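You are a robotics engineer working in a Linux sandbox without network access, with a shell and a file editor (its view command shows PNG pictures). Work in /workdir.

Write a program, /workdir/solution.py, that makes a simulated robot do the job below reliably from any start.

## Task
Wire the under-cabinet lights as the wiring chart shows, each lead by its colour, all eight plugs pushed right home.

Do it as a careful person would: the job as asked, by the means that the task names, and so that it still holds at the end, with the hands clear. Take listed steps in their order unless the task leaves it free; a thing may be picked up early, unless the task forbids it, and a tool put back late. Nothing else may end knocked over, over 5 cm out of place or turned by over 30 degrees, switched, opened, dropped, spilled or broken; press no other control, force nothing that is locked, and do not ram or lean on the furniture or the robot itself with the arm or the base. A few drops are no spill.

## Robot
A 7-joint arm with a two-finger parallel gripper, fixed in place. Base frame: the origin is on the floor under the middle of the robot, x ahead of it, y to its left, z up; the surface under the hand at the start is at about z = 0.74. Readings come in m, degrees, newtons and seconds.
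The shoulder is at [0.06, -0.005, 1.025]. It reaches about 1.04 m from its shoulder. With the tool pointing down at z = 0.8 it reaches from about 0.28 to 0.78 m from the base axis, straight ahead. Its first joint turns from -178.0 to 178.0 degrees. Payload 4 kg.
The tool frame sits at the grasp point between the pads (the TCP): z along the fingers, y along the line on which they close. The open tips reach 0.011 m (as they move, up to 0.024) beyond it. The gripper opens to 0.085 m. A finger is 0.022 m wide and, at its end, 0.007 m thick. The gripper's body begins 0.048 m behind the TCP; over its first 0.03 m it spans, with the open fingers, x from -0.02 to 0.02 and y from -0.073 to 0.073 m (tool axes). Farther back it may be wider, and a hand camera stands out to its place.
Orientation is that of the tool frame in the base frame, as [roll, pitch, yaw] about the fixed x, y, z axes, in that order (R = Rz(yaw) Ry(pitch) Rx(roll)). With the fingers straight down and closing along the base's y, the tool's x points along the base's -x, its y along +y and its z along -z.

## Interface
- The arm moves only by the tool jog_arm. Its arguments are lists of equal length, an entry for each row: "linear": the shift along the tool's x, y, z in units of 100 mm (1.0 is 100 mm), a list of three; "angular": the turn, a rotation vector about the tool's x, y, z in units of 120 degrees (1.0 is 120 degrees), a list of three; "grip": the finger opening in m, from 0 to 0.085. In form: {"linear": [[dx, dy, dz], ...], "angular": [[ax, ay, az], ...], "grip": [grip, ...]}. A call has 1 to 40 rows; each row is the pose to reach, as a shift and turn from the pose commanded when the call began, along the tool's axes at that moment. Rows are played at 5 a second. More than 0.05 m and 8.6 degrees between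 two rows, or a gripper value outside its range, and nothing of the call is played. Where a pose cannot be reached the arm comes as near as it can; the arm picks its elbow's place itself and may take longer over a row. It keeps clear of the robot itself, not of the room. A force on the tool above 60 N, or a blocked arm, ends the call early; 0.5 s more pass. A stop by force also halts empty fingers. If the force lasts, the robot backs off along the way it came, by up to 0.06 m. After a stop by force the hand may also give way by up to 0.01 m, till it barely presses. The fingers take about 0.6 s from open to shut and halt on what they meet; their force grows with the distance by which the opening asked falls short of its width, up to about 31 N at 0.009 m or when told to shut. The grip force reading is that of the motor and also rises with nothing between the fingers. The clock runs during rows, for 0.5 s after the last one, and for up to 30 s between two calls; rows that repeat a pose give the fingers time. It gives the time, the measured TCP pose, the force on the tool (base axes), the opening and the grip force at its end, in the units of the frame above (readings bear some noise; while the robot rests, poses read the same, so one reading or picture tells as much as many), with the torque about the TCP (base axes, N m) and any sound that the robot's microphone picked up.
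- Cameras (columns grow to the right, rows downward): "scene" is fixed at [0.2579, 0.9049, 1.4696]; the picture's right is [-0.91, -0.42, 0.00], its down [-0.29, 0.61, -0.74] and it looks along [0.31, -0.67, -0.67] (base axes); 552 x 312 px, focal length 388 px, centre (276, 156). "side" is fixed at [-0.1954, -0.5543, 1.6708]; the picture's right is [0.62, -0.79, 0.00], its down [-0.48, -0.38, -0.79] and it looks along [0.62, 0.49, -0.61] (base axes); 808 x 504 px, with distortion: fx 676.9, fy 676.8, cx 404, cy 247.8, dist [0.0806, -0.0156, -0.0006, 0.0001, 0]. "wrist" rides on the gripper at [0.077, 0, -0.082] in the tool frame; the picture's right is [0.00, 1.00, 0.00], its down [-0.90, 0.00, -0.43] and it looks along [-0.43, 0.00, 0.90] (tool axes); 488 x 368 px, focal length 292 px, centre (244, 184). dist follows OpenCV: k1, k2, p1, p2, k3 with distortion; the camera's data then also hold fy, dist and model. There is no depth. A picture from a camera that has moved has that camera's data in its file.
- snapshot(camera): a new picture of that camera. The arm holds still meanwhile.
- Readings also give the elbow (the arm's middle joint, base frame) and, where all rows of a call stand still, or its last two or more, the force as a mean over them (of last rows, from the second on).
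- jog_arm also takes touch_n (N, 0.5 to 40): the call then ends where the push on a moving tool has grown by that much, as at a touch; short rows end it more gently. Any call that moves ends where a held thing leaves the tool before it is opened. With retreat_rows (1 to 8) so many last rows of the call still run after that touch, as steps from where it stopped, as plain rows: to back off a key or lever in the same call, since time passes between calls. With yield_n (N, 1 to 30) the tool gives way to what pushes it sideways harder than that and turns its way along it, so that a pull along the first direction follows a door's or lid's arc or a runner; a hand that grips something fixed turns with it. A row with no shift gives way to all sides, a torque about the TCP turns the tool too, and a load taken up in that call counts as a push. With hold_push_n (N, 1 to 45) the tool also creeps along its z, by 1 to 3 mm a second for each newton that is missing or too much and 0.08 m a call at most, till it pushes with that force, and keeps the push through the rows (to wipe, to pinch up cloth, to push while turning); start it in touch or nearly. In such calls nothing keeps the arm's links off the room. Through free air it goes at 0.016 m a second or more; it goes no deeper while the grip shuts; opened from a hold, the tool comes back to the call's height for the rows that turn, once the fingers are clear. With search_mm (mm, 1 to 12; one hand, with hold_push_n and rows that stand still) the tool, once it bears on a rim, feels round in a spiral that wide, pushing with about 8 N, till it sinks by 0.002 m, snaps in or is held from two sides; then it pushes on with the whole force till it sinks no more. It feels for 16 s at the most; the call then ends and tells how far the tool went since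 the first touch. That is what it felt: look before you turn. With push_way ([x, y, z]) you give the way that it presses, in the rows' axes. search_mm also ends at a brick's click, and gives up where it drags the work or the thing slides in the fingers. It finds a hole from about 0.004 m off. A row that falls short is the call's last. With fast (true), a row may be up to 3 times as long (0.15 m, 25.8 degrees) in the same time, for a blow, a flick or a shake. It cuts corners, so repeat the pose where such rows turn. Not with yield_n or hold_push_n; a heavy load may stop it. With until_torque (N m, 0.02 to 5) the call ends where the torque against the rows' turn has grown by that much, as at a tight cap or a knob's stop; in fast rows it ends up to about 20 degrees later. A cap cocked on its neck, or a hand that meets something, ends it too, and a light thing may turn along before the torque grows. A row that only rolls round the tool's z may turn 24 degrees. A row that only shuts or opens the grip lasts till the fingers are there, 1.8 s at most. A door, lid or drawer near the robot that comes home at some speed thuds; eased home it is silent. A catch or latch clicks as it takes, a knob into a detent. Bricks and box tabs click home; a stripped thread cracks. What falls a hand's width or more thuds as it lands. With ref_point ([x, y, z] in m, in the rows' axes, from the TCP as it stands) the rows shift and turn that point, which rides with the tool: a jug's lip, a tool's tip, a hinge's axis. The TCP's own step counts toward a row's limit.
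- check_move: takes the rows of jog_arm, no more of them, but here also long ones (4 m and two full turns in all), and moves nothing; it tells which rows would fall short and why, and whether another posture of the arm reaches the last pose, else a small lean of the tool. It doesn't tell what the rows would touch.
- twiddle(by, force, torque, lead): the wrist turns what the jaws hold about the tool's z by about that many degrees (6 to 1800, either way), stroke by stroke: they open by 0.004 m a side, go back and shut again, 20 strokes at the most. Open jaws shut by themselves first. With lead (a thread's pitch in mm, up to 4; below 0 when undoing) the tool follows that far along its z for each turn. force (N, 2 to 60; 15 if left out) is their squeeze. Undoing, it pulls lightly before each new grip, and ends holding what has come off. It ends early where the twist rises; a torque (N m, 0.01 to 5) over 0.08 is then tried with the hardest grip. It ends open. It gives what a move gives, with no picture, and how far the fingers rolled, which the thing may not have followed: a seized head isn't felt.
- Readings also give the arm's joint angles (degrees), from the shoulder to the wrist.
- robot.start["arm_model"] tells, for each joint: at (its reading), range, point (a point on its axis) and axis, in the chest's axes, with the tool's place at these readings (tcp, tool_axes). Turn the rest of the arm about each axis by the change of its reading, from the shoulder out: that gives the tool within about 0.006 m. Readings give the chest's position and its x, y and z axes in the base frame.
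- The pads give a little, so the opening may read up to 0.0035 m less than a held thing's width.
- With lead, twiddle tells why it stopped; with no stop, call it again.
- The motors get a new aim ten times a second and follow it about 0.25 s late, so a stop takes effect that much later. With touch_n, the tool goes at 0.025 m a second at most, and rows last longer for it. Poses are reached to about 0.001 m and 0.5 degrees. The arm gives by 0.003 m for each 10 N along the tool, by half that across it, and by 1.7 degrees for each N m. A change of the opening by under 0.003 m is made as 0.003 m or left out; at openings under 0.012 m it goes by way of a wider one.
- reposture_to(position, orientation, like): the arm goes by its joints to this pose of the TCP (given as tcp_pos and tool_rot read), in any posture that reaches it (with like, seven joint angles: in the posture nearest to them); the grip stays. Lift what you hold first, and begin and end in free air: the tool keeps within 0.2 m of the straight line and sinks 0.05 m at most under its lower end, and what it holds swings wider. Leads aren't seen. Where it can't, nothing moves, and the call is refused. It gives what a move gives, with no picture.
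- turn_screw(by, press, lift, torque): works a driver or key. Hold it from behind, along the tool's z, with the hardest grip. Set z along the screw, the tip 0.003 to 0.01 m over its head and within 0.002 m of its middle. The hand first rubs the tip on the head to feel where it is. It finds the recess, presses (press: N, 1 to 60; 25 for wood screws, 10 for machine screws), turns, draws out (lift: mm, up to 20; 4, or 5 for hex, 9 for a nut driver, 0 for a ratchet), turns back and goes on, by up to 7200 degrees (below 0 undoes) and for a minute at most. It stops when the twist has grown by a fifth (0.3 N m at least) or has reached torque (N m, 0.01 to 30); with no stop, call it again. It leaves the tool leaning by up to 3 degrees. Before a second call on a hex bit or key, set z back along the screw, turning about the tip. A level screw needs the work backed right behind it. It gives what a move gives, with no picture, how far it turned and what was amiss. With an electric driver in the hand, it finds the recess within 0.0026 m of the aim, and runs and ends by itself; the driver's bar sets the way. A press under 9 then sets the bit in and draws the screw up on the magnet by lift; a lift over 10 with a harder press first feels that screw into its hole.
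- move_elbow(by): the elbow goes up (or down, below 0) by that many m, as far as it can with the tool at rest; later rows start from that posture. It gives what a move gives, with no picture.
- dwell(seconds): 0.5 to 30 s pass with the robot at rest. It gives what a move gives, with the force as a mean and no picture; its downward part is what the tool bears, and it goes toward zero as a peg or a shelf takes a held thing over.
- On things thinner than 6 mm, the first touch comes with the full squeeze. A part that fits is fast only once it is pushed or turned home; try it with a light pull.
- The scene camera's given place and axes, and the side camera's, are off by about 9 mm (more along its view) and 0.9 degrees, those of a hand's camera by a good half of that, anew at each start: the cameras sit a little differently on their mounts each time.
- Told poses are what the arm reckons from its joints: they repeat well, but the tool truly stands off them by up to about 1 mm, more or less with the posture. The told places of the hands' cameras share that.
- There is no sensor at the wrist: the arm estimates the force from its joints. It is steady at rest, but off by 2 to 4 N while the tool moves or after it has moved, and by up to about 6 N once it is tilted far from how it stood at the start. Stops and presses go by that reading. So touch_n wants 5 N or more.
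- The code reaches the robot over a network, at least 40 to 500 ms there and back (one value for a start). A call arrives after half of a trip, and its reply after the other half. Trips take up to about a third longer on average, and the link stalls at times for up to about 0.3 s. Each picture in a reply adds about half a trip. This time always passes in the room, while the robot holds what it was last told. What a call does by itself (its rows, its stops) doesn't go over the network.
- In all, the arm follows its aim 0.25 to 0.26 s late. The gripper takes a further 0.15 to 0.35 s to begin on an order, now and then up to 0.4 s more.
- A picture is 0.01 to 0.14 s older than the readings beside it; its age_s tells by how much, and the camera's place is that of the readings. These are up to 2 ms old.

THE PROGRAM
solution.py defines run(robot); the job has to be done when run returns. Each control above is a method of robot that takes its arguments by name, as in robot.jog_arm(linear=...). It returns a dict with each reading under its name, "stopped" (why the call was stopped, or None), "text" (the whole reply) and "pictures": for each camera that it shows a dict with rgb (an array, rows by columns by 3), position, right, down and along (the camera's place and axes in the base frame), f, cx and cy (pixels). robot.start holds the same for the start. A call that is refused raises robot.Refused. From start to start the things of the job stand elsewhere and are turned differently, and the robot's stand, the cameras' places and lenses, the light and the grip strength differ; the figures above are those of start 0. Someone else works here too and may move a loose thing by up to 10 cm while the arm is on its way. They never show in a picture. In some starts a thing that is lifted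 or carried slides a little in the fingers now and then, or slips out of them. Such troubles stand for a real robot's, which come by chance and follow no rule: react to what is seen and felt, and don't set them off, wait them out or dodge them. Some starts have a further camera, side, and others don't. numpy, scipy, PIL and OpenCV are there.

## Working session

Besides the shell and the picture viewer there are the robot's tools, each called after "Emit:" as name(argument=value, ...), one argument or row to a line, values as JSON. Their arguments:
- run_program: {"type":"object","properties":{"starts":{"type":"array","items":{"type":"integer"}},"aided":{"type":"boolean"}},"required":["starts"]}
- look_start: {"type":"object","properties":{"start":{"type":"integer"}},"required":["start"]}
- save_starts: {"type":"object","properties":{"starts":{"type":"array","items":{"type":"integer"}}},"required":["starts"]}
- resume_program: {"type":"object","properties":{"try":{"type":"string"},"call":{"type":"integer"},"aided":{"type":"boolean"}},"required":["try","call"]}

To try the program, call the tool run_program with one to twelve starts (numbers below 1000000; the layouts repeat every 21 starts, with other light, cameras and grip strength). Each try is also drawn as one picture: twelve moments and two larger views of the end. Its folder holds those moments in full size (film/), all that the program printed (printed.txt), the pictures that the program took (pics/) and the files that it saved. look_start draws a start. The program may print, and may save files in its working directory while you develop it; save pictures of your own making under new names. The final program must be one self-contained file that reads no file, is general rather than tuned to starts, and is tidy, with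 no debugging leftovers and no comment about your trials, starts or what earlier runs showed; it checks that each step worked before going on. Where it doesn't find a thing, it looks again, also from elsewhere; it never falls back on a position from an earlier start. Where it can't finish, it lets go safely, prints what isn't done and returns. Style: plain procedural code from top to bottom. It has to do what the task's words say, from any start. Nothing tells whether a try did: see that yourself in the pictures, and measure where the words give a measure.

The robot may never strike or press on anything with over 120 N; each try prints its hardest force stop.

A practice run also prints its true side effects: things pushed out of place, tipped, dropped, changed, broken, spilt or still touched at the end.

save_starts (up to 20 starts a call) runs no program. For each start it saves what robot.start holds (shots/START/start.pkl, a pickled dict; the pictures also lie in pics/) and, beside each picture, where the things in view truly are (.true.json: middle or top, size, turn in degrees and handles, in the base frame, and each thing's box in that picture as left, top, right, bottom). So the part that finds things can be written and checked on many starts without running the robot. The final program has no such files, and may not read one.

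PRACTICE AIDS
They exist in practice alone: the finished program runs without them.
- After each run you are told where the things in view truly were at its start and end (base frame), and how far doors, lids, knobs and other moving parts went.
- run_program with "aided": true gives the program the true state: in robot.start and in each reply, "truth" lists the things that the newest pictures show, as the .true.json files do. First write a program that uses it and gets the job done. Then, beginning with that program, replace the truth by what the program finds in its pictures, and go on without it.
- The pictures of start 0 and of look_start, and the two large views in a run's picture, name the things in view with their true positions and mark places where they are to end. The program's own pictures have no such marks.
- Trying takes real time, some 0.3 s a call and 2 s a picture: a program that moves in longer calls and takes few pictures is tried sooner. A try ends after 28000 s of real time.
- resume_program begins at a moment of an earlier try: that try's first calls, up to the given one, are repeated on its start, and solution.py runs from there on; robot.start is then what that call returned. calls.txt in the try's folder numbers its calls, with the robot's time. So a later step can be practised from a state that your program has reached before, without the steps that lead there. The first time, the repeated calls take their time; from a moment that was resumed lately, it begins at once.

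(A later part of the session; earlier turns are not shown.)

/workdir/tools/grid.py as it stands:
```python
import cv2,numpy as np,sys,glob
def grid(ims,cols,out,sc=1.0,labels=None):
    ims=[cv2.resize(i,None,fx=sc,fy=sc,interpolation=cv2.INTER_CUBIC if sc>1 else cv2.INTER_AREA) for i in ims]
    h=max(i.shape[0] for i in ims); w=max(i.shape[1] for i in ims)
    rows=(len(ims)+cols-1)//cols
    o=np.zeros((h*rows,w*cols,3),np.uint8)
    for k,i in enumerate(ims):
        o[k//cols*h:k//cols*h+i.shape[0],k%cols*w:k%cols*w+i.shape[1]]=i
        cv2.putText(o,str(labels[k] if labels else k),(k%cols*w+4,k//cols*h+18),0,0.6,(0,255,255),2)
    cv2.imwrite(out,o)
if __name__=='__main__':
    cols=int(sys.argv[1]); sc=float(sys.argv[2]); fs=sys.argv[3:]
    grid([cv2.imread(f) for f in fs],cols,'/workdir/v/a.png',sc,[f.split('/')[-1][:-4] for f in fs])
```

```bash
cd /workdir; cat src/e_plan.py src/f_hands.py src/g_run.py src/z_dev.py
```

```text
# ---------------------------------------------------------------- planning

def make_hold(plug, pitch, roll, opening):
    """A way to take a plug, with the camera on the pin's side, the wrist leaning back by the pitch and rolled about it.

    The bite is how far the fingertips reach past the plug's axis before the table stops them."""
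    frame = frame_of(plug.angle, plug.tilt, roll)
    axes = frame @ turn(-pitch * Y) @ DOWN
    place = plug.place - 0.0025 * frame[:, 0] - (TIP - BITE) * axes[:, 2]
    lowest = (place + hand_outline(opening) @ axes.T)[:, 2].min()
    back = max(TABLE + 0.0008 - lowest, 0) / -axes[2, 2]
    place = place - back * axes[:, 2]
    cost = abs(pitch - np.radians(8)) + abs(roll) + 20 * (0.026 - opening) + 60 * max(0.004 - BITE + back, 0)
    return SimpleNamespace(pitch=pitch, opening=opening, place=place, axes=axes, frame=frame,
                           offset=(place - plug.place) @ frame, bite=BITE - back, cost=cost)


def carry_pose(hold, place, angle):
    """The tool's pose that puts a held plug at a place with its pin along the angle; None if out of reach.

    It is rolled about the plug, and high up also tilted, no more than the arm's reach asks for."""
    tilts = (0, -20, -40, -60, -80) if place[2] > 1.05 else (0,)
    for tilt, roll in product(np.radians(tilts), np.radians((0, 6, -6, 12, -12, 18, -18, 25, -25))):
        frame = frame_of(angle, tilt, roll)
        pose = place + frame @ hold.offset, frame @ turn(-hold.pitch * Y) @ DOWN
        if reachable(*pose):
            return pose
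    return None


def home_of(job, socket):
    return job.sockets[socket] - PLUG_HALF * X


def plan_hold(job, plug, socket):
    """A good hold that takes a plug where it lies and also brings it to its socket, or None."""
    for roll, opening, pitch in product(np.radians((0, 5, -5, 10, -10)), (0.026, 0.021), np.radians((8, 15, 2))):
        hold = make_hold(plug, pitch, roll, opening)
        if fits(job, hold, socket):
            return hold
    holds = (make_hold(plug, pitch, roll, 0.021) for pitch, roll in product(np.radians((22, 29)), np.radians((0, 6, -6, 12, -12))))
    return next((hold for hold in holds if fits(job, hold, socket)), None)


def fits(job, hold, socket):
    return (hold.bite > 0.001 and reachable(hold.place, hold.axes) and reachable(hold.place + HOVER * Z, hold.axes)
            and has_room(job, hold.place, hold.axes, hold.opening)
            and all(carry_pose(hold, home_of(job, socket) - back * X, 0.0) for back in (0.0, 0.025)))


def clutter(table, place, angle, colour):
    """The share of the ground under a plug and the fingers beside it that other leads take up."""
    along, across = heading(angle), heading(angle + np.pi / 2)
    cells = cell_of(table, plane(place - 0.018 * (along + across), along, across, (17, 19), MAP_STEP))
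    return sum(table.cords[other][cells].mean() for other in WIRING if other != colour)


def way_out(job, plug):
    """The first waypoints (place, angle) of a plug just taken: off the table, low out from the chart, then up."""
    place = plug.place + 0.02 * Z
    route = [(place, plug.angle)]
    if job.chart and place[0] > job.chart.foot[0] - 0.04:
        place = np.array([job.chart.foot[0] - 0.08, place[1], place[2]])
        route.append((place, plug.angle))
    return route + [(np.array([place[0], place[1], CARRIED]), plug.angle)]


def way_in(job, socket, side, height):
    """The last waypoints, with the cord kept to one side (+1 left, -1 right) so that it can't lie before the hole."""
    home = home_of(job, socket)
    return [(np.array([job.face + 0.02, home[1] + 0.07 * side, (CARRIED + height) / 2]), -side * np.radians(60)),
            (np.array([job.face - (0.11 if height > CARRIED else 0.06), home[1] + 0.02 * side, height]), -side * np.radians(30)),
            (home - 0.025 * X + 0.045 * Z, 0.0)]


def drag(job, far, route):
    """Where the lead's far plug gets to as the held one follows a route, and how often it rubs on the rail or the chart."""
    place, angle, hits = far.place, far.angle, 0
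    for (start, _), (end, _) in zip(route, route[1:]):
        for hand in np.linspace(start, end, 2 + int(np.linalg.norm(end - start) / 0.03)):
            span = np.sqrt(LEAD_LENGTH[far.colour] ** 2 - (hand[2] - LYING) ** 2) - 0.01 - 0.09 * ramp(job.face - hand[0], 0, 0.04)
            away = (place - hand) * (1, 1, 0)
            if np.linalg.norm(away) > span:
                place = place - away * (1 - span / np.linalg.norm(away))
                hits += ground(job, place + 0.012 * block((-1, -1, 0), (1, 1, 0))).any()
                angle += wrapped(angle_of(away) - angle) * 0.5
    tilt = np.radians(25) * ramp(-np.linalg.norm(place - route[-1][0]), -0.35, -0.22)
    return SimpleNamespace(place=place + 0.015 * np.sin(tilt) * Z, angle=angle, tilt=tilt), hits


def plan_first(job, plug, far, socket, hold):
    """The route and its cost for a lead's first plug, chosen so that the other one ends up where it can be taken."""
    other = next(name for name in WIRING[plug.colour] if name != socket)
    limit = job.chart.foot[0] - 0.1 if job.chart else np.inf
    detours = [np.array([min(job.face + x, limit), job.middle + y, z])
               for x, y, z in product((0.1, 0.2), np.arange(-0.6, 0.61, 0.1), (CARRIED, CARRIED + 0.12))]
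    best = None
    for detour in [None] + detours:
        route, cost = way_out(job, plug), 0.0
        if far is None:
            return 1.0, route + way_in(job, socket, -np.sign(np.sin(plug.angle)) or 1, CARRIED)
        if detour is not None:
            angle = np.clip(angle_of(detour - far.place), -np.pi / 2, np.pi / 2)
            if not carry_pose(hold, detour, angle):
                continue
            route, cost = route + [(detour, angle)], 0.3
        side = 1 if drag(job, far, route)[0].place[1] > job.sockets[socket][1] else -1
        route += way_in(job, socket, side, CARRIED)
        left, hits = drag(job, far, route)
        place = left.place
        moved = np.linalg.norm((place - far.place)[:2])
        doubt = ramp(moved, 0.0, 0.03)
        cost += 0.7 * moved + 0.5 * hits + left.tilt + 0.3 * (abs(place[1] - job.sockets[socket][1]) < 0.06)
        cost += doubt * (20 * max(job.face + BOARD_BACK + 0.09 - place[0], 0) + 8 * max(np.linalg.norm((place - SHOULDER)[:2]) - 0.68, 0))
        if best is None or cost < best[0]:
            next_hold = plan_hold(job, left, other)
            cost += next_hold.cost if next_hold else 3.0
            best = (cost, route) if best is None or cost < best[0] else best
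    return best


def plan_second(job, plug, socket):
    """The route for a lead's second plug, high enough to draw the slack off the rail and never taut."""
    anchor = anchor_of(job, plug.colour)
    route = way_out(job, plug)
    top, angle = route[-1]
    route[-1] = top + 0.03 * heading(angle_of(anchor - top)), angle
    apart = anchor[1] - job.sockets[socket][1]
    height = SOCKET_Z + min(np.sqrt((LEAD_LENGTH[plug.colour] - 0.1) ** 2 - apart ** 2 - 0.07 ** 2), 0.2)
    return route + way_in(job, socket, np.sign(apart), height)


def plan_next(job, table):
    """The plug to do next, with its socket and route: topmost cords, begun leads and those nearest the rail go first."""
    options = []
    for colour, plugs in table.plugs.items():
        second = anchor_of(job, colour) is not None
        for (plug, far), socket in product(permutations((plugs + [None, None])[:2]), free_sockets(job, colour)):
            hold = plug and plan_hold(job, plug, socket)
            if not hold:
                continue
            cost, route = (-2.0, plan_second(job, plug, socket)) if second else plan_first(job, plug, far, socket, hold)
            cost += hold.cost + 5 * clutter(table, plug.place, plug.angle, colour) + 2 * job.failures[colour]
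            cost += np.sum(5.0 - (0 if second else 3.0) * plug.crossings) + (0 if second else 12) * (np.mean([end.place[0] for end in plugs]) - job.face)
            options.append(SimpleNamespace(cost=cost, plug=plug, socket=socket, route=route))
    return min(options, key=lambda option: option.cost, default=None)


# ---------------------------------------------------------------- handling

def holds_plug(job):
    return job.grip == 0 and 0.011 < job.reading["opening"] < 0.0185


def let_go(job):
    set_grip(job, 0.026)
    rise(job, BOX_TOP + 0.02)


def close_views(job, plug, socket):
    """Two close views of a plug, one from beside it and one from where the hand will come down."""
    hold = plan_hold(job, plug, socket)
    above, views = hold.place + HOVER * Z, []
    along, across = heading(plug.angle), heading(plug.angle + np.pi / 2)
    for roll, side in product(np.radians((10, 25, 0, 40)), (1, -1)):
        axes = turn(-side * roll * along) @ hold.axes
        place = above + 0.12 * side * across - 0.02 * along + hold.axes @ CAMERA - axes @ CAMERA
        if reachable(place, axes) and has_room(job, place - 0.005 * Z, axes, 0.05):
            travel(job, place, axes, 0.05)
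            views.append(look(job))
            break
    travel(job, above, hold.axes, 0.05)
    return views + [look(job)]


def pick(job, plug, socket):
    """Measures a plug from close by and takes it; returns the hold, or None with the hand empty."""
    views = close_views(job, plug, socket)
    plug = measure_plug(job, views, plug) if len(views) > 1 else None
    hold = plug and plan_hold(job, plug, socket)
    if not hold:
        return None
    move(job, hold.place + 0.025 * Z, hold.axes, hold.opening, step=0.02)
    move(job, hold.place, hold.axes, step=0.005, touch_n=10)
    if job.place[2] - hold.place[2] < hold.bite:
        hold.offset = ((job.place - plug.place) @ hold.frame) * (1, 0, 1)
        set_grip(job, 0.0)
        if holds_plug(job):
            hold.view = look(job)
            return hold
    let_go(job)
    return None


def carry(job, hold, route):
    """Takes the held plug along waypoints, passing over those out of reach; False if it is lost or held back."""
    for pose in (carry_pose(hold, place, angle) for place, angle in route):
        if pose:
            move(job, *pose, step=0.03)
            if not holds_plug(job) or np.linalg.norm(job.reading["force"]) > 15:
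                return False
    return True


def push(job, goal):
    """Pushes the held plug on from 14 mm before its goal and eases off again; tells how it ended."""
    aim, unloaded, outcome = -0.014, job.reading["force"][0], None
    for stride in (0.012,) + (0.005,) * 8:
        move(job, job.place + stride * X, step=0.003)
        aim, depth, force = aim + stride, (job.place - goal)[0], unloaded - job.reading["force"][0]
        if "snap" in job.reading["text"]:
            outcome = "home"
        elif not holds_plug(job) or force > 42:
            outcome = "jammed"
        elif depth < -0.0075 and force > 12:
            outcome = "missed"
        if outcome:
            break
    move(job, job.place + (depth - aim) * X, step=0.006)
    return outcome


def push_home(job, hold, socket):
    """Pushes the held plug in till it snaps home, trying a little to each side if the pin misses the hole."""
    for left, up in ((0, 0), (0, 1), (0, -1), (1, 0), (-1, 0)):
        goal, axes = carry_pose(hold, home_of(job, socket) + 0.0035 * (left * Y + up * Z), 0.0)
        move(job, goal - 0.02 * X, axes, step=0.015)
        look(job)
        move(job, goal - 0.014 * X, axes, step=0.005)
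        outcome = push(job, goal)
        if outcome == "home":
            return True
        move(job, job.place - 0.014 * X, step=0.005)
        if outcome != "missed":
            break
    return False


def put_down(job, hold, place, angle):
    """Lays the held plug on the table and lets go of it."""
    here = job.place - hold.offset[2] * Z
    carry(job, hold, [(np.array([here[0], here[1], CARRIED]), angle_of(job.axes[:, 0])), (np.array([place[0], place[1], CARRIED]), angle),
                      (place + 0.02 * Z, angle)])
    if holds_plug(job):
        move(job, job.place - 0.02 * Z, step=0.005, touch_n=8)
    let_go(job)


def wire_plug(job, option):
    """Takes one plug to its socket; False if it isn't home afterwards."""
    hold = pick(job, option.plug, option.socket)
    if not hold:
        return False
    if carry(job, hold, option.route) and push_home(job, hold, option.socket):
        let_go(job)
        job.home.append(option.socket)
        return True
    if holds_plug(job):
        put_down(job, hold, option.plug.place, option.plug.angle)
    else:
        let_go(job)
    return False


def check_sockets(job):
    """Looks at every plug in the rail, and strikes off those that aren't there in their colour."""
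    look_at(job, [np.array([job.face - 0.01, job.middle + y, SOCKET_Z]) for y in (0.29, 0.0, -0.29)], 0.22)


def run(robot):
    place, axes = pose_of(robot.start)
    job = SimpleNamespace(robot=robot, reading=robot.start, place=place, axes=axes, grip=OPEN, chart=None, home=[],
                          failures=dict.fromkeys(WIRING, 0))
    if not learn_rail(job):
        print("Not done: the rail's sockets weren't found, so nothing was plugged in.")
        return
    for _ in range(13):
        option = plan_next(job, survey(job))
        if not option:
            break
        if not wire_plug(job, option):
            job.failures[option.plug.colour] += 1
        if len(job.home) == len(SOCKETS):
            check_sockets(job)
            break
    rise(job, 0.95)
    missing = [name for name in SOCKETS if name not in job.home]
    print("Not done: no plug is home in " + ", ".join(missing) + "." if missing else "All eight plugs are home.")


# ================= development wrapper (not part of the final program) =================
import pickle as _pk, time as _tm, traceback as _tb
_LOG = []; _PICS = []; _J = [None]; _T0 = _tm.time()
def _f(v):
    if isinstance(v, SimpleNamespace): return '{' + ' '.join(f'{k}={_f(x)}' for k, x in vars(v).items() if k not in ('cord', 'axes', 'frame', 'view', 'points', 'seen', 'cords', 'rgb', 'fingers', 'robot')) + '}'
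    if isinstance(v, dict): return '{' + ' '.join(f'{k}:{_f(x)}' for k, x in v.items()) + '}'
    if isinstance(v, np.ndarray): return '(' + ','.join(f'{x:.4g}' if abs(x) > 1e-4 else '0' for x in np.round(v.ravel()[:9], 4)) + ')'
    if isinstance(v, (list, tuple)): return '[' + ' '.join(_f(x) for x in v) + ']'
    if isinstance(v, (float, np.floating)): return f'{v:.3f}'
    return str(v)
class _R:
    def __init__(s, r): s.r = r; s.n = 0; s.start = r.start; s.Refused = r.Refused; s.last = r.start
    def __getattr__(s, name):
        def call(**kw):
            s.n += 1; r = getattr(s.r, name)(**kw)
            if name == 'snapshot':
                _PICS.append(({k: v for k, v in s.last.items() if k not in ('pictures', 'arm_model')}, {'pictures': {k: dict(p, rgb=np.array(p['rgb'])) for k, p in r['pictures'].items()}}, s.n))
                _LOG.append(f'  #{s.n} pic {len(_PICS) - 1}')
                tr = r.get('truth'); _PICS[-1][1]['truth'] = tr
                if tr and s.last['tcp_pos'][2] < 0.87:
                    near = [t for t in tr if 'plug' in t['name'] and np.linalg.norm(np.array(t['centre']) - s.last['tcp_pos']) < 0.11]
                    t = min(near, key=lambda t: np.linalg.norm(np.array(t['centre']) - s.last['tcp_pos']), default=None)
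                    if t: _LOG.append(f"  true {t['name']} {t['centre']} tilt {t.get('tilt')} yaw {t.get('yaw')} {t.get('foot_top_z')} in hand {_f((np.array(t['centre']) - s.last['tcp_pos']) @ pose_of(s.last)[1])}")
            elif 'tcp_pos' in r:
                s.last = r
                extra = [l[:150] for l in r['text'].split('\n') if l.split(':')[0] not in ('clock', 'tcp_pos', 'tool_rot', 'force', 'moment', 'opening', 'grip_force', 'joint angles', 'elbow', 'chest position', 'chest axes', 'mean force', "joints allow a turn about the tool's z of")]
                _LOG.append(f"  #{s.n} t{r['clock']:.0f}/{_tm.time() - _T0:.0f} {_f(np.array(r['tcp_pos']))} F{_f(np.array(r['force']))} o{r['opening'] * 1000:.1f} J{_f(np.round(r['joint angles']))} " + ' | '.join(extra))
            return r
        return call
def _wrap(name, show):
    if name not in globals(): return
    f = globals()[name]
    def g(*a, **k):
        if a and isinstance(a[0], SimpleNamespace) and hasattr(a[0], 'home'): _J[0] = a[0]
        if show: _LOG.append(f'> {name} ' + ' '.join(_f(x) for x in a[1:] if not (isinstance(x, SimpleNamespace) and hasattr(x, 'cords'))))
        r = f(*a, **k); _LOG.append(f'< {name} {_f(r)}'[:900]); return r
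    globals()[name] = g
for _n in ('measure_rail', 'survey', 'plan_next', 'measure_plug', 'push', 'carry', 'wire_plug', 'held_place', 'find_board'): _wrap(_n, False)
for _n in ('pick', 'push_home', 'put_down', 'check_sockets', 'nudge', 'pull_cord', 'relay', 'free_plug', 'press_home'): _wrap(_n, True)
_run = run
def run(robot):
    try: _run(_R(robot))
    except Exception: print(_tb.format_exc()[-900:])
    j = _J[0]
    if j is not None:
        _LOG.append(f'chart {_f(j.chart)} failures {j.failures}'); print(j.failures, f'real {_tm.time() - _T0:.0f}s')
        _pk.dump({k: v for k, v in vars(j).items() if k != 'robot'}, open('job.pkl', 'wb'))
    open('log.txt', 'w').write('\n'.join(_LOG) + '\n'); _pk.dump(_PICS, open('log.pkl', 'wb'))
```

```bash
cd /workdir; cat tools/sum.sh; cat tools/show.py; cat tools/lib.py; ls runs runs/010_start1; tools/sum.sh runs/010_start1 | cut -c1-330
```

```text
#!/bin/sh
# compact story of a run
grep -v "^  #" $1/log.txt | grep -v "< survey\|measure_rail\|find_board\|^> push_home\|< wire_plug\|< push_home\|< carry True\|^> pick\|< put_down\|< check" | sed -e 's/route=.*//' -e 's/colour=//; s/crossings=()//; s/plug={place=//; s/ tilt=0.000//; s/> put_down.*/> put_down/; s/ place=([^)]*) offset/ offset/' | cut -c1-170
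import sys,pickle; sys.path.insert(0,'tools')
from grid import *
L=pickle.load(open(sys.argv[1],'rb')); idx=[int(i) for i in sys.argv[4:]] or range(len(L))
grid([list(L[i][1]['pictures'].values())[0]['rgb'][:,:,::-1].copy() for i in idx],int(sys.argv[2]),'v/a.png',float(sys.argv[3]),list(idx))
import sys,pickle,glob,json; sys.path.insert(0,'tools')
from grid import grid
for f in sorted(glob.glob('src/[a-y]_*.py')): exec(compile(open(f).read(),f,'exec'))
np.set_printoptions(linewidth=200,precision=2,suppress=True)
if 'pose_of' not in globals():
    def pose_of(r): return np.array(r['tcp_pos'],float), Rotation.from_euler('xyz', r['tool_rot'], degrees=True).as_matrix()
SURV=(0,1,3,7,8,10,13,15,17,18,20)
def survey_views(s): return [make_view(r['pictures']['wrist'],t) for t,r in pickle.load(open(f'runs/008_start{s}/log.pkl','rb'))]
def bgr(c): return np.clip(c[...,::-1]*140,0,255).astype(np.uint8).copy()
COL={'red':(0,0,255),'blue':(255,100,0),'white':(255,255,255),'black':(0,255,0)}
def draw_table(job,T,V):
    o=bgr(mosaic(V,job.mount,T.points)[0]); o[~T.seen]//=2
    for c in WIRING:
        a=T.cords[c][...,None]; o=(o*(1-a)+a*COL[c]).astype(np.uint8)
    for c,P in T.plugs.items():
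        for p in P:
            a=np.array(cell_of(T,p.place))[::-1]; cv2.line(o,a,np.array(cell_of(T,p.place+0.04*heading(p.angle)))[::-1],(0,255,255),1); cv2.circle(o,a,2,(255,0,255),-1)
    return o[::-1,::-1].copy()
runs:
003_start1
004_start1
005_start1
006_start1
007_start1
008_start0
008_start1
008_start10
008_start13
008_start15
008_start17
008_start18
008_start20
008_start3
008_start7
008_start8
009_start15
010_start1
010_start36
010_start7

runs/010_start1:
calls.txt
film
film.png
job.pkl
log.pkl
log.txt
pics
printed.txt
solution.py
< plan_next {cost=3.125 (0.7356,-0.1465,0.7475) angle=4.817 white } socket=COFFEE 
  true red plug [0.66, -0.099, 0.747] tilt 90 yaw -101.0 [0.74, 0.755] in hand (-0.0425,-0.0163,0.0966)
  true white plug [0.734, -0.142, 0.747] tilt 90 yaw -88.0 [0.74, 0.755] in hand (-0.0148,0.0008,0.0989)
< measure_plug {white place=(0.7336,-0.1439,0.7502) angle=4.783 tilt=-0.001}
  true white plug [0.733, -0.143, 0.748] tilt 90 yaw -113.0 [0.74, 0.755] in hand (0.0004,-0.0004,0.0177)
< pick {pitch=0.140 opening=0.026 offset=(-0.0042,0,0.0148) bite=0.008 cost=0.000}
  true white plug [0.433, -0.105, 0.773] tilt 90 yaw -6.0 [0.765, 0.78] in hand (0.0014,-0.0008,0.018)
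< push None
> put_down
< plan_next {cost=4.455 (0.7376,-0.1485,0.7475) angle=5.236 white } socket=COFFEE 
  true white plug [0.736, -0.145, 0.75] tilt 82 yaw -49.0 [0.739, 0.761] in hand (-0.0117,-0.0002,0.0933)
< measure_plug {white place=(0.7355,-0.1459,0.7521) angle=5.182 tilt=0.136}
  true white plug [0.735, -0.145, 0.75] tilt 82 yaw -65.0 [0.739, 0.761] in hand (0.0012,0,0.0177)
< pick {pitch=0.140 opening=0.026 offset=(-0.0044,0,0.0149) bite=0.008 cost=0.000}
  true white plug [0.435, -0.106, 0.774] tilt 90 yaw -51.0 [0.766, 0.782] in hand (0.0022,-0.0011,0.0178)
< push home
< plan_next {cost=5.286 (0.6036,-0.1085,0.7475) angle=4.608 red crossings=(0.6824)} socket=RANGE 
  true white plug [0.454, -0.105, 0.774] tilt 90 yaw -145.0 [0.766, 0.782] in hand (0.0288,0.0579,0.0676)
  true red plug [0.603, -0.106, 0.747] tilt 90 yaw 78.0 [0.74, 0.755] in hand (-0.0107,0.0008,0.098)
< measure_plug {red place=(0.6034,-0.1064,0.749) angle=4.676 tilt=0.010}
  true red plug [0.603, -0.106, 0.748] tilt 90 yaw -87.0 [0.74, 0.755] in hand (0.0021,0,0.0191)
< pick {pitch=0.140 opening=0.026 offset=(-0.0052,0,0.0174) bite=0.007 cost=0.000}
  true red plug [0.434, 0.026, 0.774] tilt 90 yaw 171.0 [0.766, 0.781] in hand (0.0025,-0.0007,0.019)
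< push home
< plan_next {cost=8.319 (0.5736,0.3795,0.7475) angle=1.676 red crossings=(0.191,0.3202)} socket=A 
< measure_plug {red place=(0.5719,0.378,0.7533) angle=1.612 tilt=0.055}
< pick None
< plan_next {cost=0.846 (0.5656,0.1295,0.7475) angle=0.000 white } socket=C 
  true white plug [0.565, 0.131, 0.75] tilt 81 yaw -178.0 [0.739, 0.762] in hand (-0.0098,-0.0002,0.0956)
< measure_plug {white place=(0.5653,0.1304,0.7523) angle=-0.025 tilt=0.149}
  true white plug [0.565, 0.13, 0.75] tilt 82 yaw -178.0 [0.739, 0.762] in hand (0.0029,-0.0014,0.0191)
< pick {pitch=0.140 opening=0.026 offset=(-0.005,0,0.0163) bite=0.008 cost=0.000}
  true white plug [0.435, 0.172, 0.775] tilt 90 yaw -59.0 [0.767, 0.782] in hand (0.0031,-0.0002,0.0183)
< push home
< plan_next {cost=6.362 (0.5756,0.0015,0.7475) angle=4.817 blue crossings=(0.3253)} socket=SINK 
  true blue plug [0.577, 0.004, 0.747] tilt 90 yaw -145.0 [0.74, 0.755] in hand (-0.0105,-0.0018,0.0977)
< measure_plug {blue place=(0.5765,0.0027,0.7493) angle=4.917 tilt=0.001}
  true blue plug [0.576, 0.004, 0.748] tilt 90 yaw -8.0 [0.74, 0.755] in hand (0.0011,0.0002,0.0168)
< pick {pitch=0.035 opening=0.026 offset=(-0.0028,0,0.0154) bite=0.008 cost=0.105}
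  true blue plug [0.434, 0.605, 0.774] tilt 90 yaw -94.0 [0.766, 0.783] in hand (0.0019,0,0.0171)
< push home
< plan_next {cost=3.390 (0.6016,0.3275,0.7475) angle=1.257 blue crossings=(0.0968)} socket=B 
  true blue plug [0.601, 0.326, 0.754] tilt 104 yaw -37.0 [0.738, 0.77] in hand (-0.0092,0.0003,0.0901)
< measure_plug {blue place=(0.6011,0.3247,0.7534) angle=1.221 tilt=-0.212}
< pick None
< plan_next {cost=5.359 (0.6016,0.3295,0.7475) angle=1.257 blue crossings=(0.0976)} socket=B 
  true blue plug [0.602, 0.326, 0.754] tilt 105 yaw -36.0 [0.737, 0.77] in hand (-0.0104,0.0015,0.0916)
< measure_plug {blue place=(0.6035,0.3243,0.7535) angle=1.200 tilt=-0.213}
< pick None
< plan_next {cost=7.330 (0.6036,0.3295,0.7475) angle=1.257 blue crossings=(0.0976)} socket=B 
  true blue plug [0.604, 0.326, 0.754] tilt 105 yaw -37.0 [0.738, 0.771] in hand (-0.0103,0.0016,0.0912)
< measure_plug {blue place=(0.6047,0.3244,0.7541) angle=1.181 tilt=-0.215}
< pick None
< plan_next {cost=9.240 (0.6036,0.3275,0.7475) angle=1.257 blue crossings=(0.0898)} socket=B 
  true blue plug [0.605, 0.325, 0.754] tilt 105 yaw -39.0 [0.738, 0.771] in hand (-0.0085,0.0029,0.0909)
< measure_plug {blue place=(0.6059,0.3238,0.7561) angle=1.160 tilt=-0.225}
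< pick None
< plan_next {cost=10.364 (0.5976,0.3735,0.7475) angle=1.466 red crossings=(0.0926,0.3009)} socket=A 
  true red plug [0.598, 0.373, 0.748] tilt 94 yaw 87.0 [0.739, 0.757] in hand (-0.0088,0.0012,0.0976)
< measure_plug {red place=(0.5988,0.3718,0.7516) angle=1.509 tilt=-0.041}
  true red plug [0.6, 0.372, 0.749] tilt 94 yaw 90.0 [0.739, 0.758] in hand (0.002,-0.0002,0.0214)
< pick {pitch=0.140 opening=0.026 offset=(-0.0042,0,0.0178) bite=0.008 cost=0.000}
  true red plug [0.435, 0.274, 0.772] tilt 92 yaw 17.0 [0.764, 0.78] in hand (0.0011,0,0.0216)
< push home
< plan_next {cost=2.892 (0.6196,0.3915,0.7475) angle=0.419 black } socket=OUT 
  true black plug [0.617, 0.392, 0.751] tilt 76 yaw 119.0 [0.738, 0.764] in hand (-0.0102,-0.001,0.0948)
< measure_plug {black place=(0.6185,0.39,0.7507) angle=0.502 tilt=0.241}
  true black plug [0.618, 0.39, 0.751] tilt 76 yaw 119.0 [0.738, 0.764] in hand (0.0015,0,0.0166)
< pick {pitch=0.262 opening=0.026 offset=(-0.0063,0,0.016) bite=0.008 cost=0.122}
  true black plug [0.433, 0.474, 0.775] tilt 90 yaw 90.0 [0.768, 0.783] in hand (0.0009,0.0005,0.0168)
< push home
< plan_next None
chart {foot=(0.749,0.2975,0.74) half=0.208} failures {'black': 0, 'red': 1, 'blue': 4, 'white': 1}
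```

```bash
cd /workdir; tools/sum.sh runs/010_start7 | cut -c1-200; grep -n "push None" -B22 runs/010_start1/log.txt | cut -c1-220
```

```text
< plan_next {cost=2.513 (0.5823,0.1723,0.7475) angle=4.608 black } socket=OUT 
  true black plug [0.583, 0.174, 0.747] tilt 90 yaw -128.0 [0.74, 0.755] in hand (-0.0106,-0.0016,0.0972)
< measure_plug {black place=(0.5831,0.1745,0.7486) angle=4.578 tilt=-0.003}
  true black plug [0.586, 0.174, 0.748] tilt 90 yaw 174.0 [0.74, 0.755] in hand (0.002,-0.0004,0.0211)
< pick {pitch=0.140 opening=0.026 offset=(-0.0053,0,0.0198) bite=0.006 cost=0.000}
  true black plug [0.433, 0.525, 0.774] tilt 89 yaw 5.0 [0.766, 0.782] in hand (0.003,-0.0006,0.0211)
< push home
< plan_next {cost=-1.915 (0.6023,0.4383,0.7475) angle=0.628 black } socket=IN 
  true black plug [0.455, 0.525, 0.774] tilt 89 yaw 45.0 [0.766, 0.782] in hand (-0.0507,-0.0641,0.0553)
  true black plug [0.602, 0.434, 0.753] tilt 68 yaw 130.0 [0.736, 0.769] in hand (-0.0113,0.0031,0.0918)
< measure_plug {black place=(0.6021,0.4335,0.7527) angle=0.674 tilt=0.422}
  true black plug [0.603, 0.432, 0.753] tilt 68 yaw 129.0 [0.736, 0.769] in hand (0.0012,0.0005,0.017)
< pick {pitch=0.384 opening=0.021 offset=(-0.0089,0,0.0146) bite=0.008 cost=0.344}
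  true black plug [0.433, 0.378, 0.774] tilt 92 yaw 90.0 [0.766, 0.782] in hand (0.0016,0.0002,0.0167)
< push home
< plan_next {cost=3.685 (0.7823,-0.0357,0.7475) angle=4.817 white } socket=COFFEE 
  true white plug [0.781, -0.035, 0.747] tilt 90 yaw 162.0 [0.74, 0.755] in hand (-0.0094,0.0074,0.0992)
< measure_plug {white place=(0.78,-0.0345,0.7497) angle=4.733 tilt=-0.002}
  true white plug [0.78, -0.035, 0.748] tilt 90 yaw -179.0 [0.74, 0.756] in hand (0.0033,-0.0004,0.0197)
< pick {pitch=0.140 opening=0.026 offset=(-0.0054,0,0.0171) bite=0.006 cost=0.087}
  true white plug [0.434, -0.055, 0.774] tilt 90 yaw 88.0 [0.766, 0.782] in hand (0.0034,0,0.02)
< push missed
  true white plug [0.434, -0.055, 0.777] tilt 90 yaw 91.0 [0.769, 0.785] in hand (0.0032,-0.001,0.0204)
< push home
< plan_next {cost=-1.238 (0.5983,0.3623,0.7475) angle=1.466 white } socket=C 
  true black plug [0.455, 0.378, 0.774] tilt 91 yaw 90.0 [0.766, 0.782] in hand (0.0164,-0.0525,0.0657)
  true white plug [0.6, 0.36, 0.748] tilt 89 yaw -157.0 [0.74, 0.756] in hand (-0.0111,0.0031,0.0976)
< measure_plug None
< pick None
< plan_next {cost=0.740 (0.5983,0.3623,0.7475) angle=1.466 white } socket=C 
< measure_plug None
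< pick None
< plan_next {cost=11.465 (0.6023,-0.1517,0.7475) angle=5.027 red crossings=(0.5178)} socket=RANGE 
  true red plug [0.603, -0.15, 0.747] tilt 90 yaw -177.0 [0.74, 0.755] in hand (-0.0107,-0.0005,0.0987)
< measure_plug {red place=(0.6029,-0.1493,0.7488) angle=5.011 tilt=0.030}
  true red plug [0.603, -0.15, 0.748] tilt 90 yaw -90.0 [0.74, 0.755] in hand (0.0034,0.0002,0.0186)
< pick {pitch=0.140 opening=0.026 offset=(-0.0053,0,0.0172) bite=0.007 cost=0.000}
  true red plug [0.433, 0.076, 0.774] tilt 91 yaw -167.0 [0.766, 0.782] in hand (0.0028,0,0.019)
< push home
< plan_next None
chart {foot=(0.6049,0.5893,0.74) half=0.213} failures {'black': 0, 'red': 0, 'blue': 0, 'white': 2}
45-  #35 t64/62 (0.7358,-0.1419,0.7824) F(-0.6,-0.4,-0.3) o15.2 J(-2,66,21,46,-13,68,-69) 
46-  #36 t65/66 (0.6679,-0.1421,0.7822) F(0.1,-0.9,-0.5) o15.2 J(1,57,21,68,-12,55,-66) 
47-  #37 t67/69 (0.6674,-0.1425,0.8754) F(0.3,-1.6,-0.7) o15.2 J(1,50,23,63,-10,66,-67) 
48-  #38 t69/78 (0.4874,-0.0333,0.8752) F(1.2,-1.1,0.2) o14.8 J(13,26,18,110,-2,41,-56) 
49-  #39 t70/87 (0.4058,-0.0832,0.8737) F(-0.5,-0.9,-0.3) o14.8 J(-5,16,8,126,0,30,-17) 
50-  #40 t72/93 (0.4261,-0.1064,0.8352) F(0.1,-0.2,-0.7) o15.2 J(-22,24,-5,124,0,24,18) 
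51-< carry True
52-> push_home {pitch=0.140 opening=0.026 place=(0.7333,-0.1392,0.7658) offset=(-0.0042,0,0.0148) bite=0.008 cost=0.000} COFFEE
53-  #41 t74/97 (0.4291,-0.1057,0.7906) F(-0.7,-0.6,0.4) o15.2 J(-21,31,-4,125,0,16,18) 
54-  #42 pic 15
55-  true white plug [0.433, -0.105, 0.773] tilt 90 yaw -6.0 [0.765, 0.78] in hand (0.0014,-0.0008,0.018)
56-  #43 t75/101 (0.4364,-0.1061,0.7904) F(0.2,-0.2,-0.6) o15.2 J(-22,32,-5,124,0,17,18) 
57-  #44 t76/104 (0.4426,-0.1063,0.7906) F(-9.7,-1.4,3.5) o14.8 J(-21,32,-4,122,0,18,17) 
58-  #45 t77/106 (0.4428,-0.1063,0.7908) F(-17.8,-2.4,8.3) o14.8 J(-20,32,-4,122,0,19,17) 
59-  #46 t78/108 (0.443,-0.1063,0.7911) F(-26.5,-2.5,11.6) o14.8 J(-20,33,-4,121,0,20,17) 
60-  #47 t79/110 (0.4434,-0.1061,0.791) F(-30.3,-3.1,12) o14.8 J(-20,33,-4,120,0,22,16) 
61-  #48 t80/112 (0.4438,-0.106,0.7912) F(-31.3,-5.7,12.2) o14.8 J(-19,33,-3,119,0,23,16) 
62-  #49 t81/113 (0.4443,-0.106,0.7911) F(-32.1,-6.4,12.7) o14.8 J(-19,33,-3,118,0,24,16) 
63-  #50 t82/115 (0.445,-0.1061,0.7905) F(-32.3,-8.8,12.5) o15.2 J(-19,34,-3,118,0,26,15) 
64-  #51 t84/118 (0.4457,-0.1055,0.7919) F(-2.6,0.9,2.6) o14.8 J(-19,34,-3,117,0,27,15) stops so far: 1 | stopped in row 2: the arm was blocked; the commanded pose is now the measured one
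65-  #52 t85/121 (0.4484,-0.1055,0.792) F(-7.5,0.2,7.2) o14.8 J(-18,34,-3,116,0,28,15) stops so far: 1
66-  #53 t87/126 (0.4109,-0.1057,0.7897) F(0.3,-1.6,-1.6) o14.8 J(-20,32,-3,123,0,23,17) stops so far: 1
67:< push None
```

View /workdir/runs/010_start1/film.png

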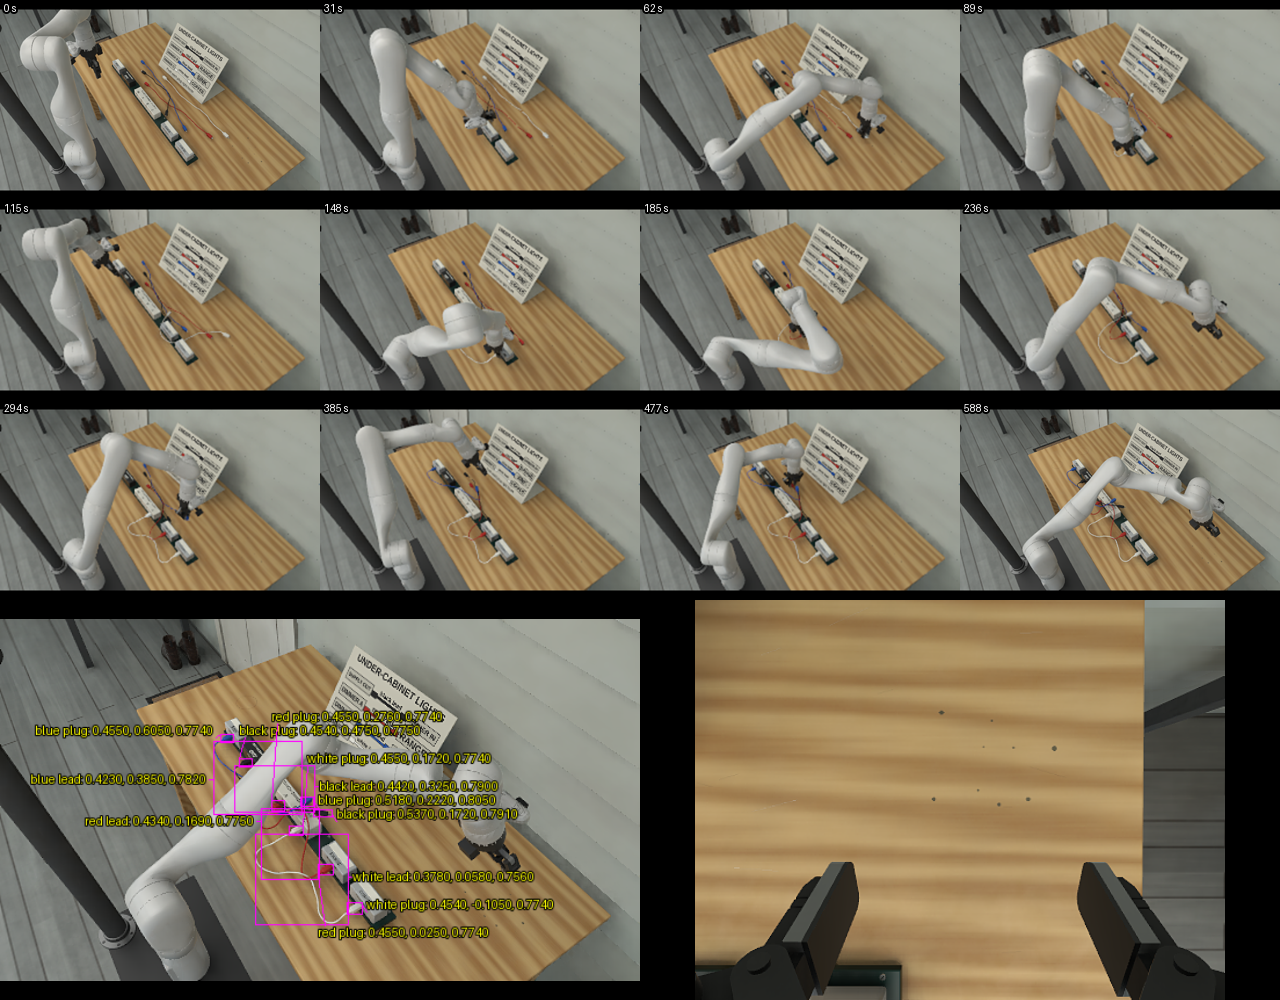

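```bash
cd /workdir; grep -n "pick None" -B12 runs/010_start1/log.txt | cut -c1-200 | sed -n 1,45p; grep -n "measure_plug None" -B8 runs/010_start7/log.txt | cut -c1-160 | head -24; grep -n "push missed" -B8 runs/010_start7/log.txt | cut -c1-160
```

```text
178-  #132 pic 36
179-< survey {plugs={black:[{place=(0.6116,0.4835,0.7475) angle=1.466 tilt=0.000 colour=black crossings=(0.4127,0.8095)} {place=(0.5496,0.1095,0.7475) angle=5.027 tilt=0.000 colour=black crossings=(0.
180-< plan_next {cost=8.319 plug={place=(0.5736,0.3795,0.7475) angle=1.676 tilt=0.000 colour=red crossings=(0.191,0.3202)} socket=A route=[[(0.5736,0.3795,0.7675) 1.676] [(0.5622,0.3518,0.86) 1.676] [
181-> pick {place=(0.5736,0.3795,0.7475) angle=1.676 tilt=0.000 colour=red crossings=(0.191,0.3202)} A
182-  #133 t199/345 (0.478,0.3401,0.8528) F(0,-0.4,-0.3) o50.4 J(175,-72,89,100,83,80,-3) out of reach, approached as far as the arm can: row 13 (row 13: joint 1 at its end (1 is at the shoulder); sho
183-  #134 pic 37
184-  #135 t200/347 (0.4904,0.3419,0.8524) F(0.1,-0.1,0.7) o50.4 J(175,-73,89,97,82,80,0) out of reach, approached as far as the arm can: row 1 (row 1: joint 1 at its end (1 is at the shoulder); short
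185-  #136 pic 38
186-< measure_plug {colour=red place=(0.5719,0.378,0.7533) angle=1.612 tilt=0.055}
187-  #137 t202/349 (0.4928,0.3425,0.8509) F(-1,0.1,-0.7) o26.0 J(175,-69,94,97,78,74,2) out of reach, approached as far as the arm can: row 1 (row 1: joint 1 at its end (1 is at the shoulder); short 
188-  #138 t202/350 (0.4962,0.3427,0.8478) F(-0.4,-0.9,-0.3) o26.0 J(175,-71,92,96,80,77,2) out of reach, approached as far as the arm can: row 2 (row 2: joint 1 at its end (1 is at the shoulder); sho
189-  #139 t204/351 (0.4963,0.3426,0.8479) F(-0.5,-0.9,-0.3) o26.0 J(175,-71,92,96,80,77,2) stops so far: 1
190:< pick None
--
310-> pick {place=(0.6016,0.3275,0.7475) angle=1.257 tilt=0.000 colour=blue crossings=(0.0968)} B
311-  #230 t336/594 (0.4948,0.3368,0.8479) F(0.1,-0.5,-0.2) o50.0 J(7,52,-58,94,62,57,-14) stops so far: 1
312-  #231 pic 68
313-  #232 t338/596 (0.6,0.3225,0.8445) F(-0.6,-0.9,0.3) o50.0 J(3,64,-63,67,53,70,13) stops so far: 1
314-  #233 pic 69
315-  true blue plug [0.601, 0.326, 0.754] tilt 104 yaw -37.0 [0.738, 0.77] in hand (-0.0092,0.0003,0.0901)
316-< measure_plug {colour=blue place=(0.6011,0.3247,0.7534) angle=1.221 tilt=-0.212}
317-  #234 t340/598 (0.5982,0.3169,0.7933) F(-0.3,-0.6,1) o26.0 J(-6,66,-62,83,59,48,6) stops so far: 1
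318-  #235 t342/604 (0.5984,0.3179,0.7678) F(-0.5,-0.3,0.8) o26.0 J(-6,69,-61,83,61,46,5) stops so far: 1
319-  #236 t344/610 (0.5989,0.317,0.7676) F(-0.3,0,1) o20.8 J(-6,69,-61,83,61,46,5) stops so far: 1
320-  #237 t345/614 (0.5989,0.317,0.7677) F(-0.4,0.1,0.7) o26.4 J(-6,69,-61,83,61,46,5) stops so far: 1
321-  #238 t346/615 (0.5985,0.3168,0.8483) F(-0.2,-1.3,0) o26.4 J(-7,63,-66,80,55,54,8) stops so far: 1
322:< pick None
--
341-  #253 t369/638 (0.4966,0.3399,0.8471) F(-0.3,0.2,0.4) o50.4 J(-141,-37,-176,95,2,35,35) stops so far: 1
342-  #254 pic 77
343-  #255 t371/639 (0.4963,0.3412,0.848) F(-0.9,-1.2,0) o50.4 J(-139,-37,-174,95,-1,36,37) stops so far: 1
344-  #256 t372/640 (0.6,0.3242,0.8462) F(-0.5,-1.2,0.8) o50.4 J(-147,-50,-165,68,-20,59,58) stops so far: 1
345-  #257 pic 78
346-  true blue plug [0.602, 0.326, 0.754] tilt 105 yaw -36.0 [0.737, 0.77] in hand (-0.0104,0.0015,0.0916)
347-< measure_plug {colour=blue place=(0.6035,0.3243,0.7535) angle=1.200 tilt=-0.213}
348-  #258 t374/642 (0.6008,0.3169,0.7928) F(-0.2,1,0.6) o26.4 J(-150,-50,-164,84,-43,41,80) stops so far: 1
349-  #259 t376/645 (0.6008,0.3176,0.7683) F(0,0,0.8) o26.4 J(-145,-54,-155,84,-54,44,87) stops so far: 1
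350-  #260 t377/651 (0.6007,0.3174,0.7682) F(-1.3,-0.3,1) o20.8 J(-146,-54,-156,85,-55,43,88) stops so far: 1
351-  #261 t378/655 (0.6007,0.3174,0.7682) F(-1.2,-0.5,0.9) o26.4 J(-146,-54,-156,85,-55,43,88) stops so far: 1
352-  #262 t380/656 (0.6002,0.3176,0.8483) F(-0.1,-0.5,0.7) o26.4 J(-141,-48,-147,82,-52,53,82) stops so far: 1
353:< pick None
--
372-  #277 t404/679 (0.4974,0.3398,0.846) F(0.1,-0.5,0) o50.0 J(-112,-47,-127,94,-48,48,74) stops so far: 1
373-  #278 pic 86
374-  #279 t405/680 (0.4971,0.3395,0.8487) F(0.3,0.7,-0.1) o50.0 J(-112,-47,-127,94,-48,49,73) stops so far: 1
182-> pick {place=(0.5983,0.3623,0.7475) angle=1.466 tilt=0.000 colour=white crossings=()} C
183-  #136 t185/322 (0.4931,0.3483,0.8448) F(0.1,-1.5,-0.3) o50.3 J(36,38,-5,95,7,35,40) 
184-  #137 pic 42
185-  true black plug [0.455, 0.378, 0.774] tilt 91 yaw 90.0 [0.766, 0.782] in hand (0.0164,-0.0525,0.0657)
186-  #138 t186/323 (0.4934,0.3487,0.849) F(-0.7,-1.2,-0.7) o50.3 J(36,37,-5,95,7,36,40) 
187-  #139 t188/324 (0.5966,0.3574,0.8462) F(0.3,-1.7,0.1) o50.3 J(26,53,-11,62,2,60,51) 
188-  #140 pic 43
189-  true white plug [0.6, 0.36, 0.748] tilt 89 yaw -157.0 [0.74, 0.756] in hand (-0.0111,0.0031,0.0976)
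190:< measure_plug None
--
215-  #163 pic 54
216-< survey {plugs={black:[] red:[{place=(0.5823,0.3203,0.7475) angle=1.257 tilt=0.000 colour=red crossings=()} {place=(0.6023,-0.1557,0.7475) angle=5.236 tilt
217-< plan_next {cost=0.740 plug={place=(0.5983,0.3623,0.7475) angle=1.466 tilt=0.000 colour=white crossings=()} socket=C route=[[(0.5983,0.3623,0.7675) 1.466] 
218-> pick {place=(0.5983,0.3623,0.7475) angle=1.466 tilt=0.000 colour=white crossings=()} C
219-  #164 t224/372 (0.5248,0.171,0.8834) F(1.6,-3.9,-1.9) o50.3 J(-6,38,-49,103,52,51,-4) stops so far: 1 | stopped in row 15: the arm was blocked (hand on som
220-  #165 pic 55
221-  #166 t226/385 (0.5518,0.1933,0.8724) F(2.6,-4.8,-1.4) o49.6 J(0,49,-50,83,48,71,11) stops so far: 2 | stopped in row 5: the arm was blocked (hand on somet
222-  #167 pic 56
223:< measure_plug None
135-> push_home {pitch=0.140 opening=0.026 place=(0.7783,-0.0295,0.7675) offset=(-0.0054,0,0.0171) bite=0.006 cost=0.087} COFFEE
136-  #98 t138/235 (0.4279,-0.0549,0.7934) F(3.5,2.3,0.7) o15.2 J(-37,36,-37,126,54,25,-43) 
137-  #99 pic 29
138-  true white plug [0.434, -0.055, 0.774] tilt 90 yaw 88.0 [0.766, 0.782] in hand (0.0034,0,0.02)
139-  #100 t139/239 (0.4329,-0.0559,0.7921) F(0.6,0.3,0.4) o15.2 J(-37,37,-37,125,54,26,-43) 
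140-  #101 t141/249 (0.44,-0.056,0.7905) F(-7.8,0,1.3) o15.2 J(-36,38,-37,124,53,27,-42) 
141-  #102 t142/250 (0.4402,-0.0561,0.7907) F(-16.9,1.4,4.4) o15.2 J(-37,38,-39,123,53,28,-43) 
142-  #103 t143/252 (0.4389,-0.0558,0.7909) F(0.7,-0.3,-0.3) o15.2 J(-36,37,-37,125,55,26,-44) 
143:< push missed
```

```bash
cd /workdir; sed -n '219p;221p' runs/010_start7/log.txt | cut -c1-420; sed -n 205,218p runs/010_start7/log.txt | cut -c1-200;  python3 tools/show.py runs/010_start7/log.pkl 3 0.85 42 43 55 56 29 30
```

```text
  #164 t224/372 (0.5248,0.171,0.8834) F(1.6,-3.9,-1.9) o50.3 J(-6,38,-49,103,52,51,-4) stops so far: 1 | stopped in row 15: the arm was blocked (hand on something outside); the commanded pose is now the measured one
  #166 t226/385 (0.5518,0.1933,0.8724) F(2.6,-4.8,-1.4) o49.6 J(0,49,-50,83,48,71,11) stops so far: 2 | stopped in row 5: the arm was blocked (hand on something outside); the commanded pose is now the measured one
  #153 pic 49
  #154 t208/344 (0.3849,0.6499,0.9922) F(0.3,-1.7,-0.3) o85.1 J(62,55,-34,40,49,80,-66) 
  #155 pic 50
  #156 t211/348 (0.6338,0.7065,0.9603) F(-0.3,-0.8,-1) o85.1 J(46,66,-34,36,60,42,-52) 
  #157 pic 51
  #158 t214/351 (0.552,0.4726,0.9932) F(-0.5,-1.8,-0.4) o85.1 J(39,47,-32,57,47,73,-71) 
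  #159 pic 52
  #160 t217/353 (0.5524,0.1294,0.9936) F(1.2,-1.2,-0.6) o85.1 J(-11,20,-41,104,36,43,-48) 
  #161 pic 53
  #162 t219/355 (0.6918,-0.2002,0.9922) F(0.4,-0.8,-1.9) o85.1 J(-45,42,-46,72,29,52,1) 
  #163 pic 54
< survey {plugs={black:[] red:[{place=(0.5823,0.3203,0.7475) angle=1.257 tilt=0.000 colour=red crossings=()} {place=(0.6023,-0.1557,0.7475) angle=5.236 tilt=0.000 colour=red crossings=()}] blue:[{plac
< plan_next {cost=0.740 plug={place=(0.5983,0.3623,0.7475) angle=1.466 tilt=0.000 colour=white crossings=()} socket=C route=[[(0.5983,0.3623,0.7675) 1.466] [(0.5869,0.3346,0.86) 1.466] [(0.4883,0.1523
> pick {place=(0.5983,0.3623,0.7475) angle=1.466 tilt=0.000 colour=white crossings=()} C
```

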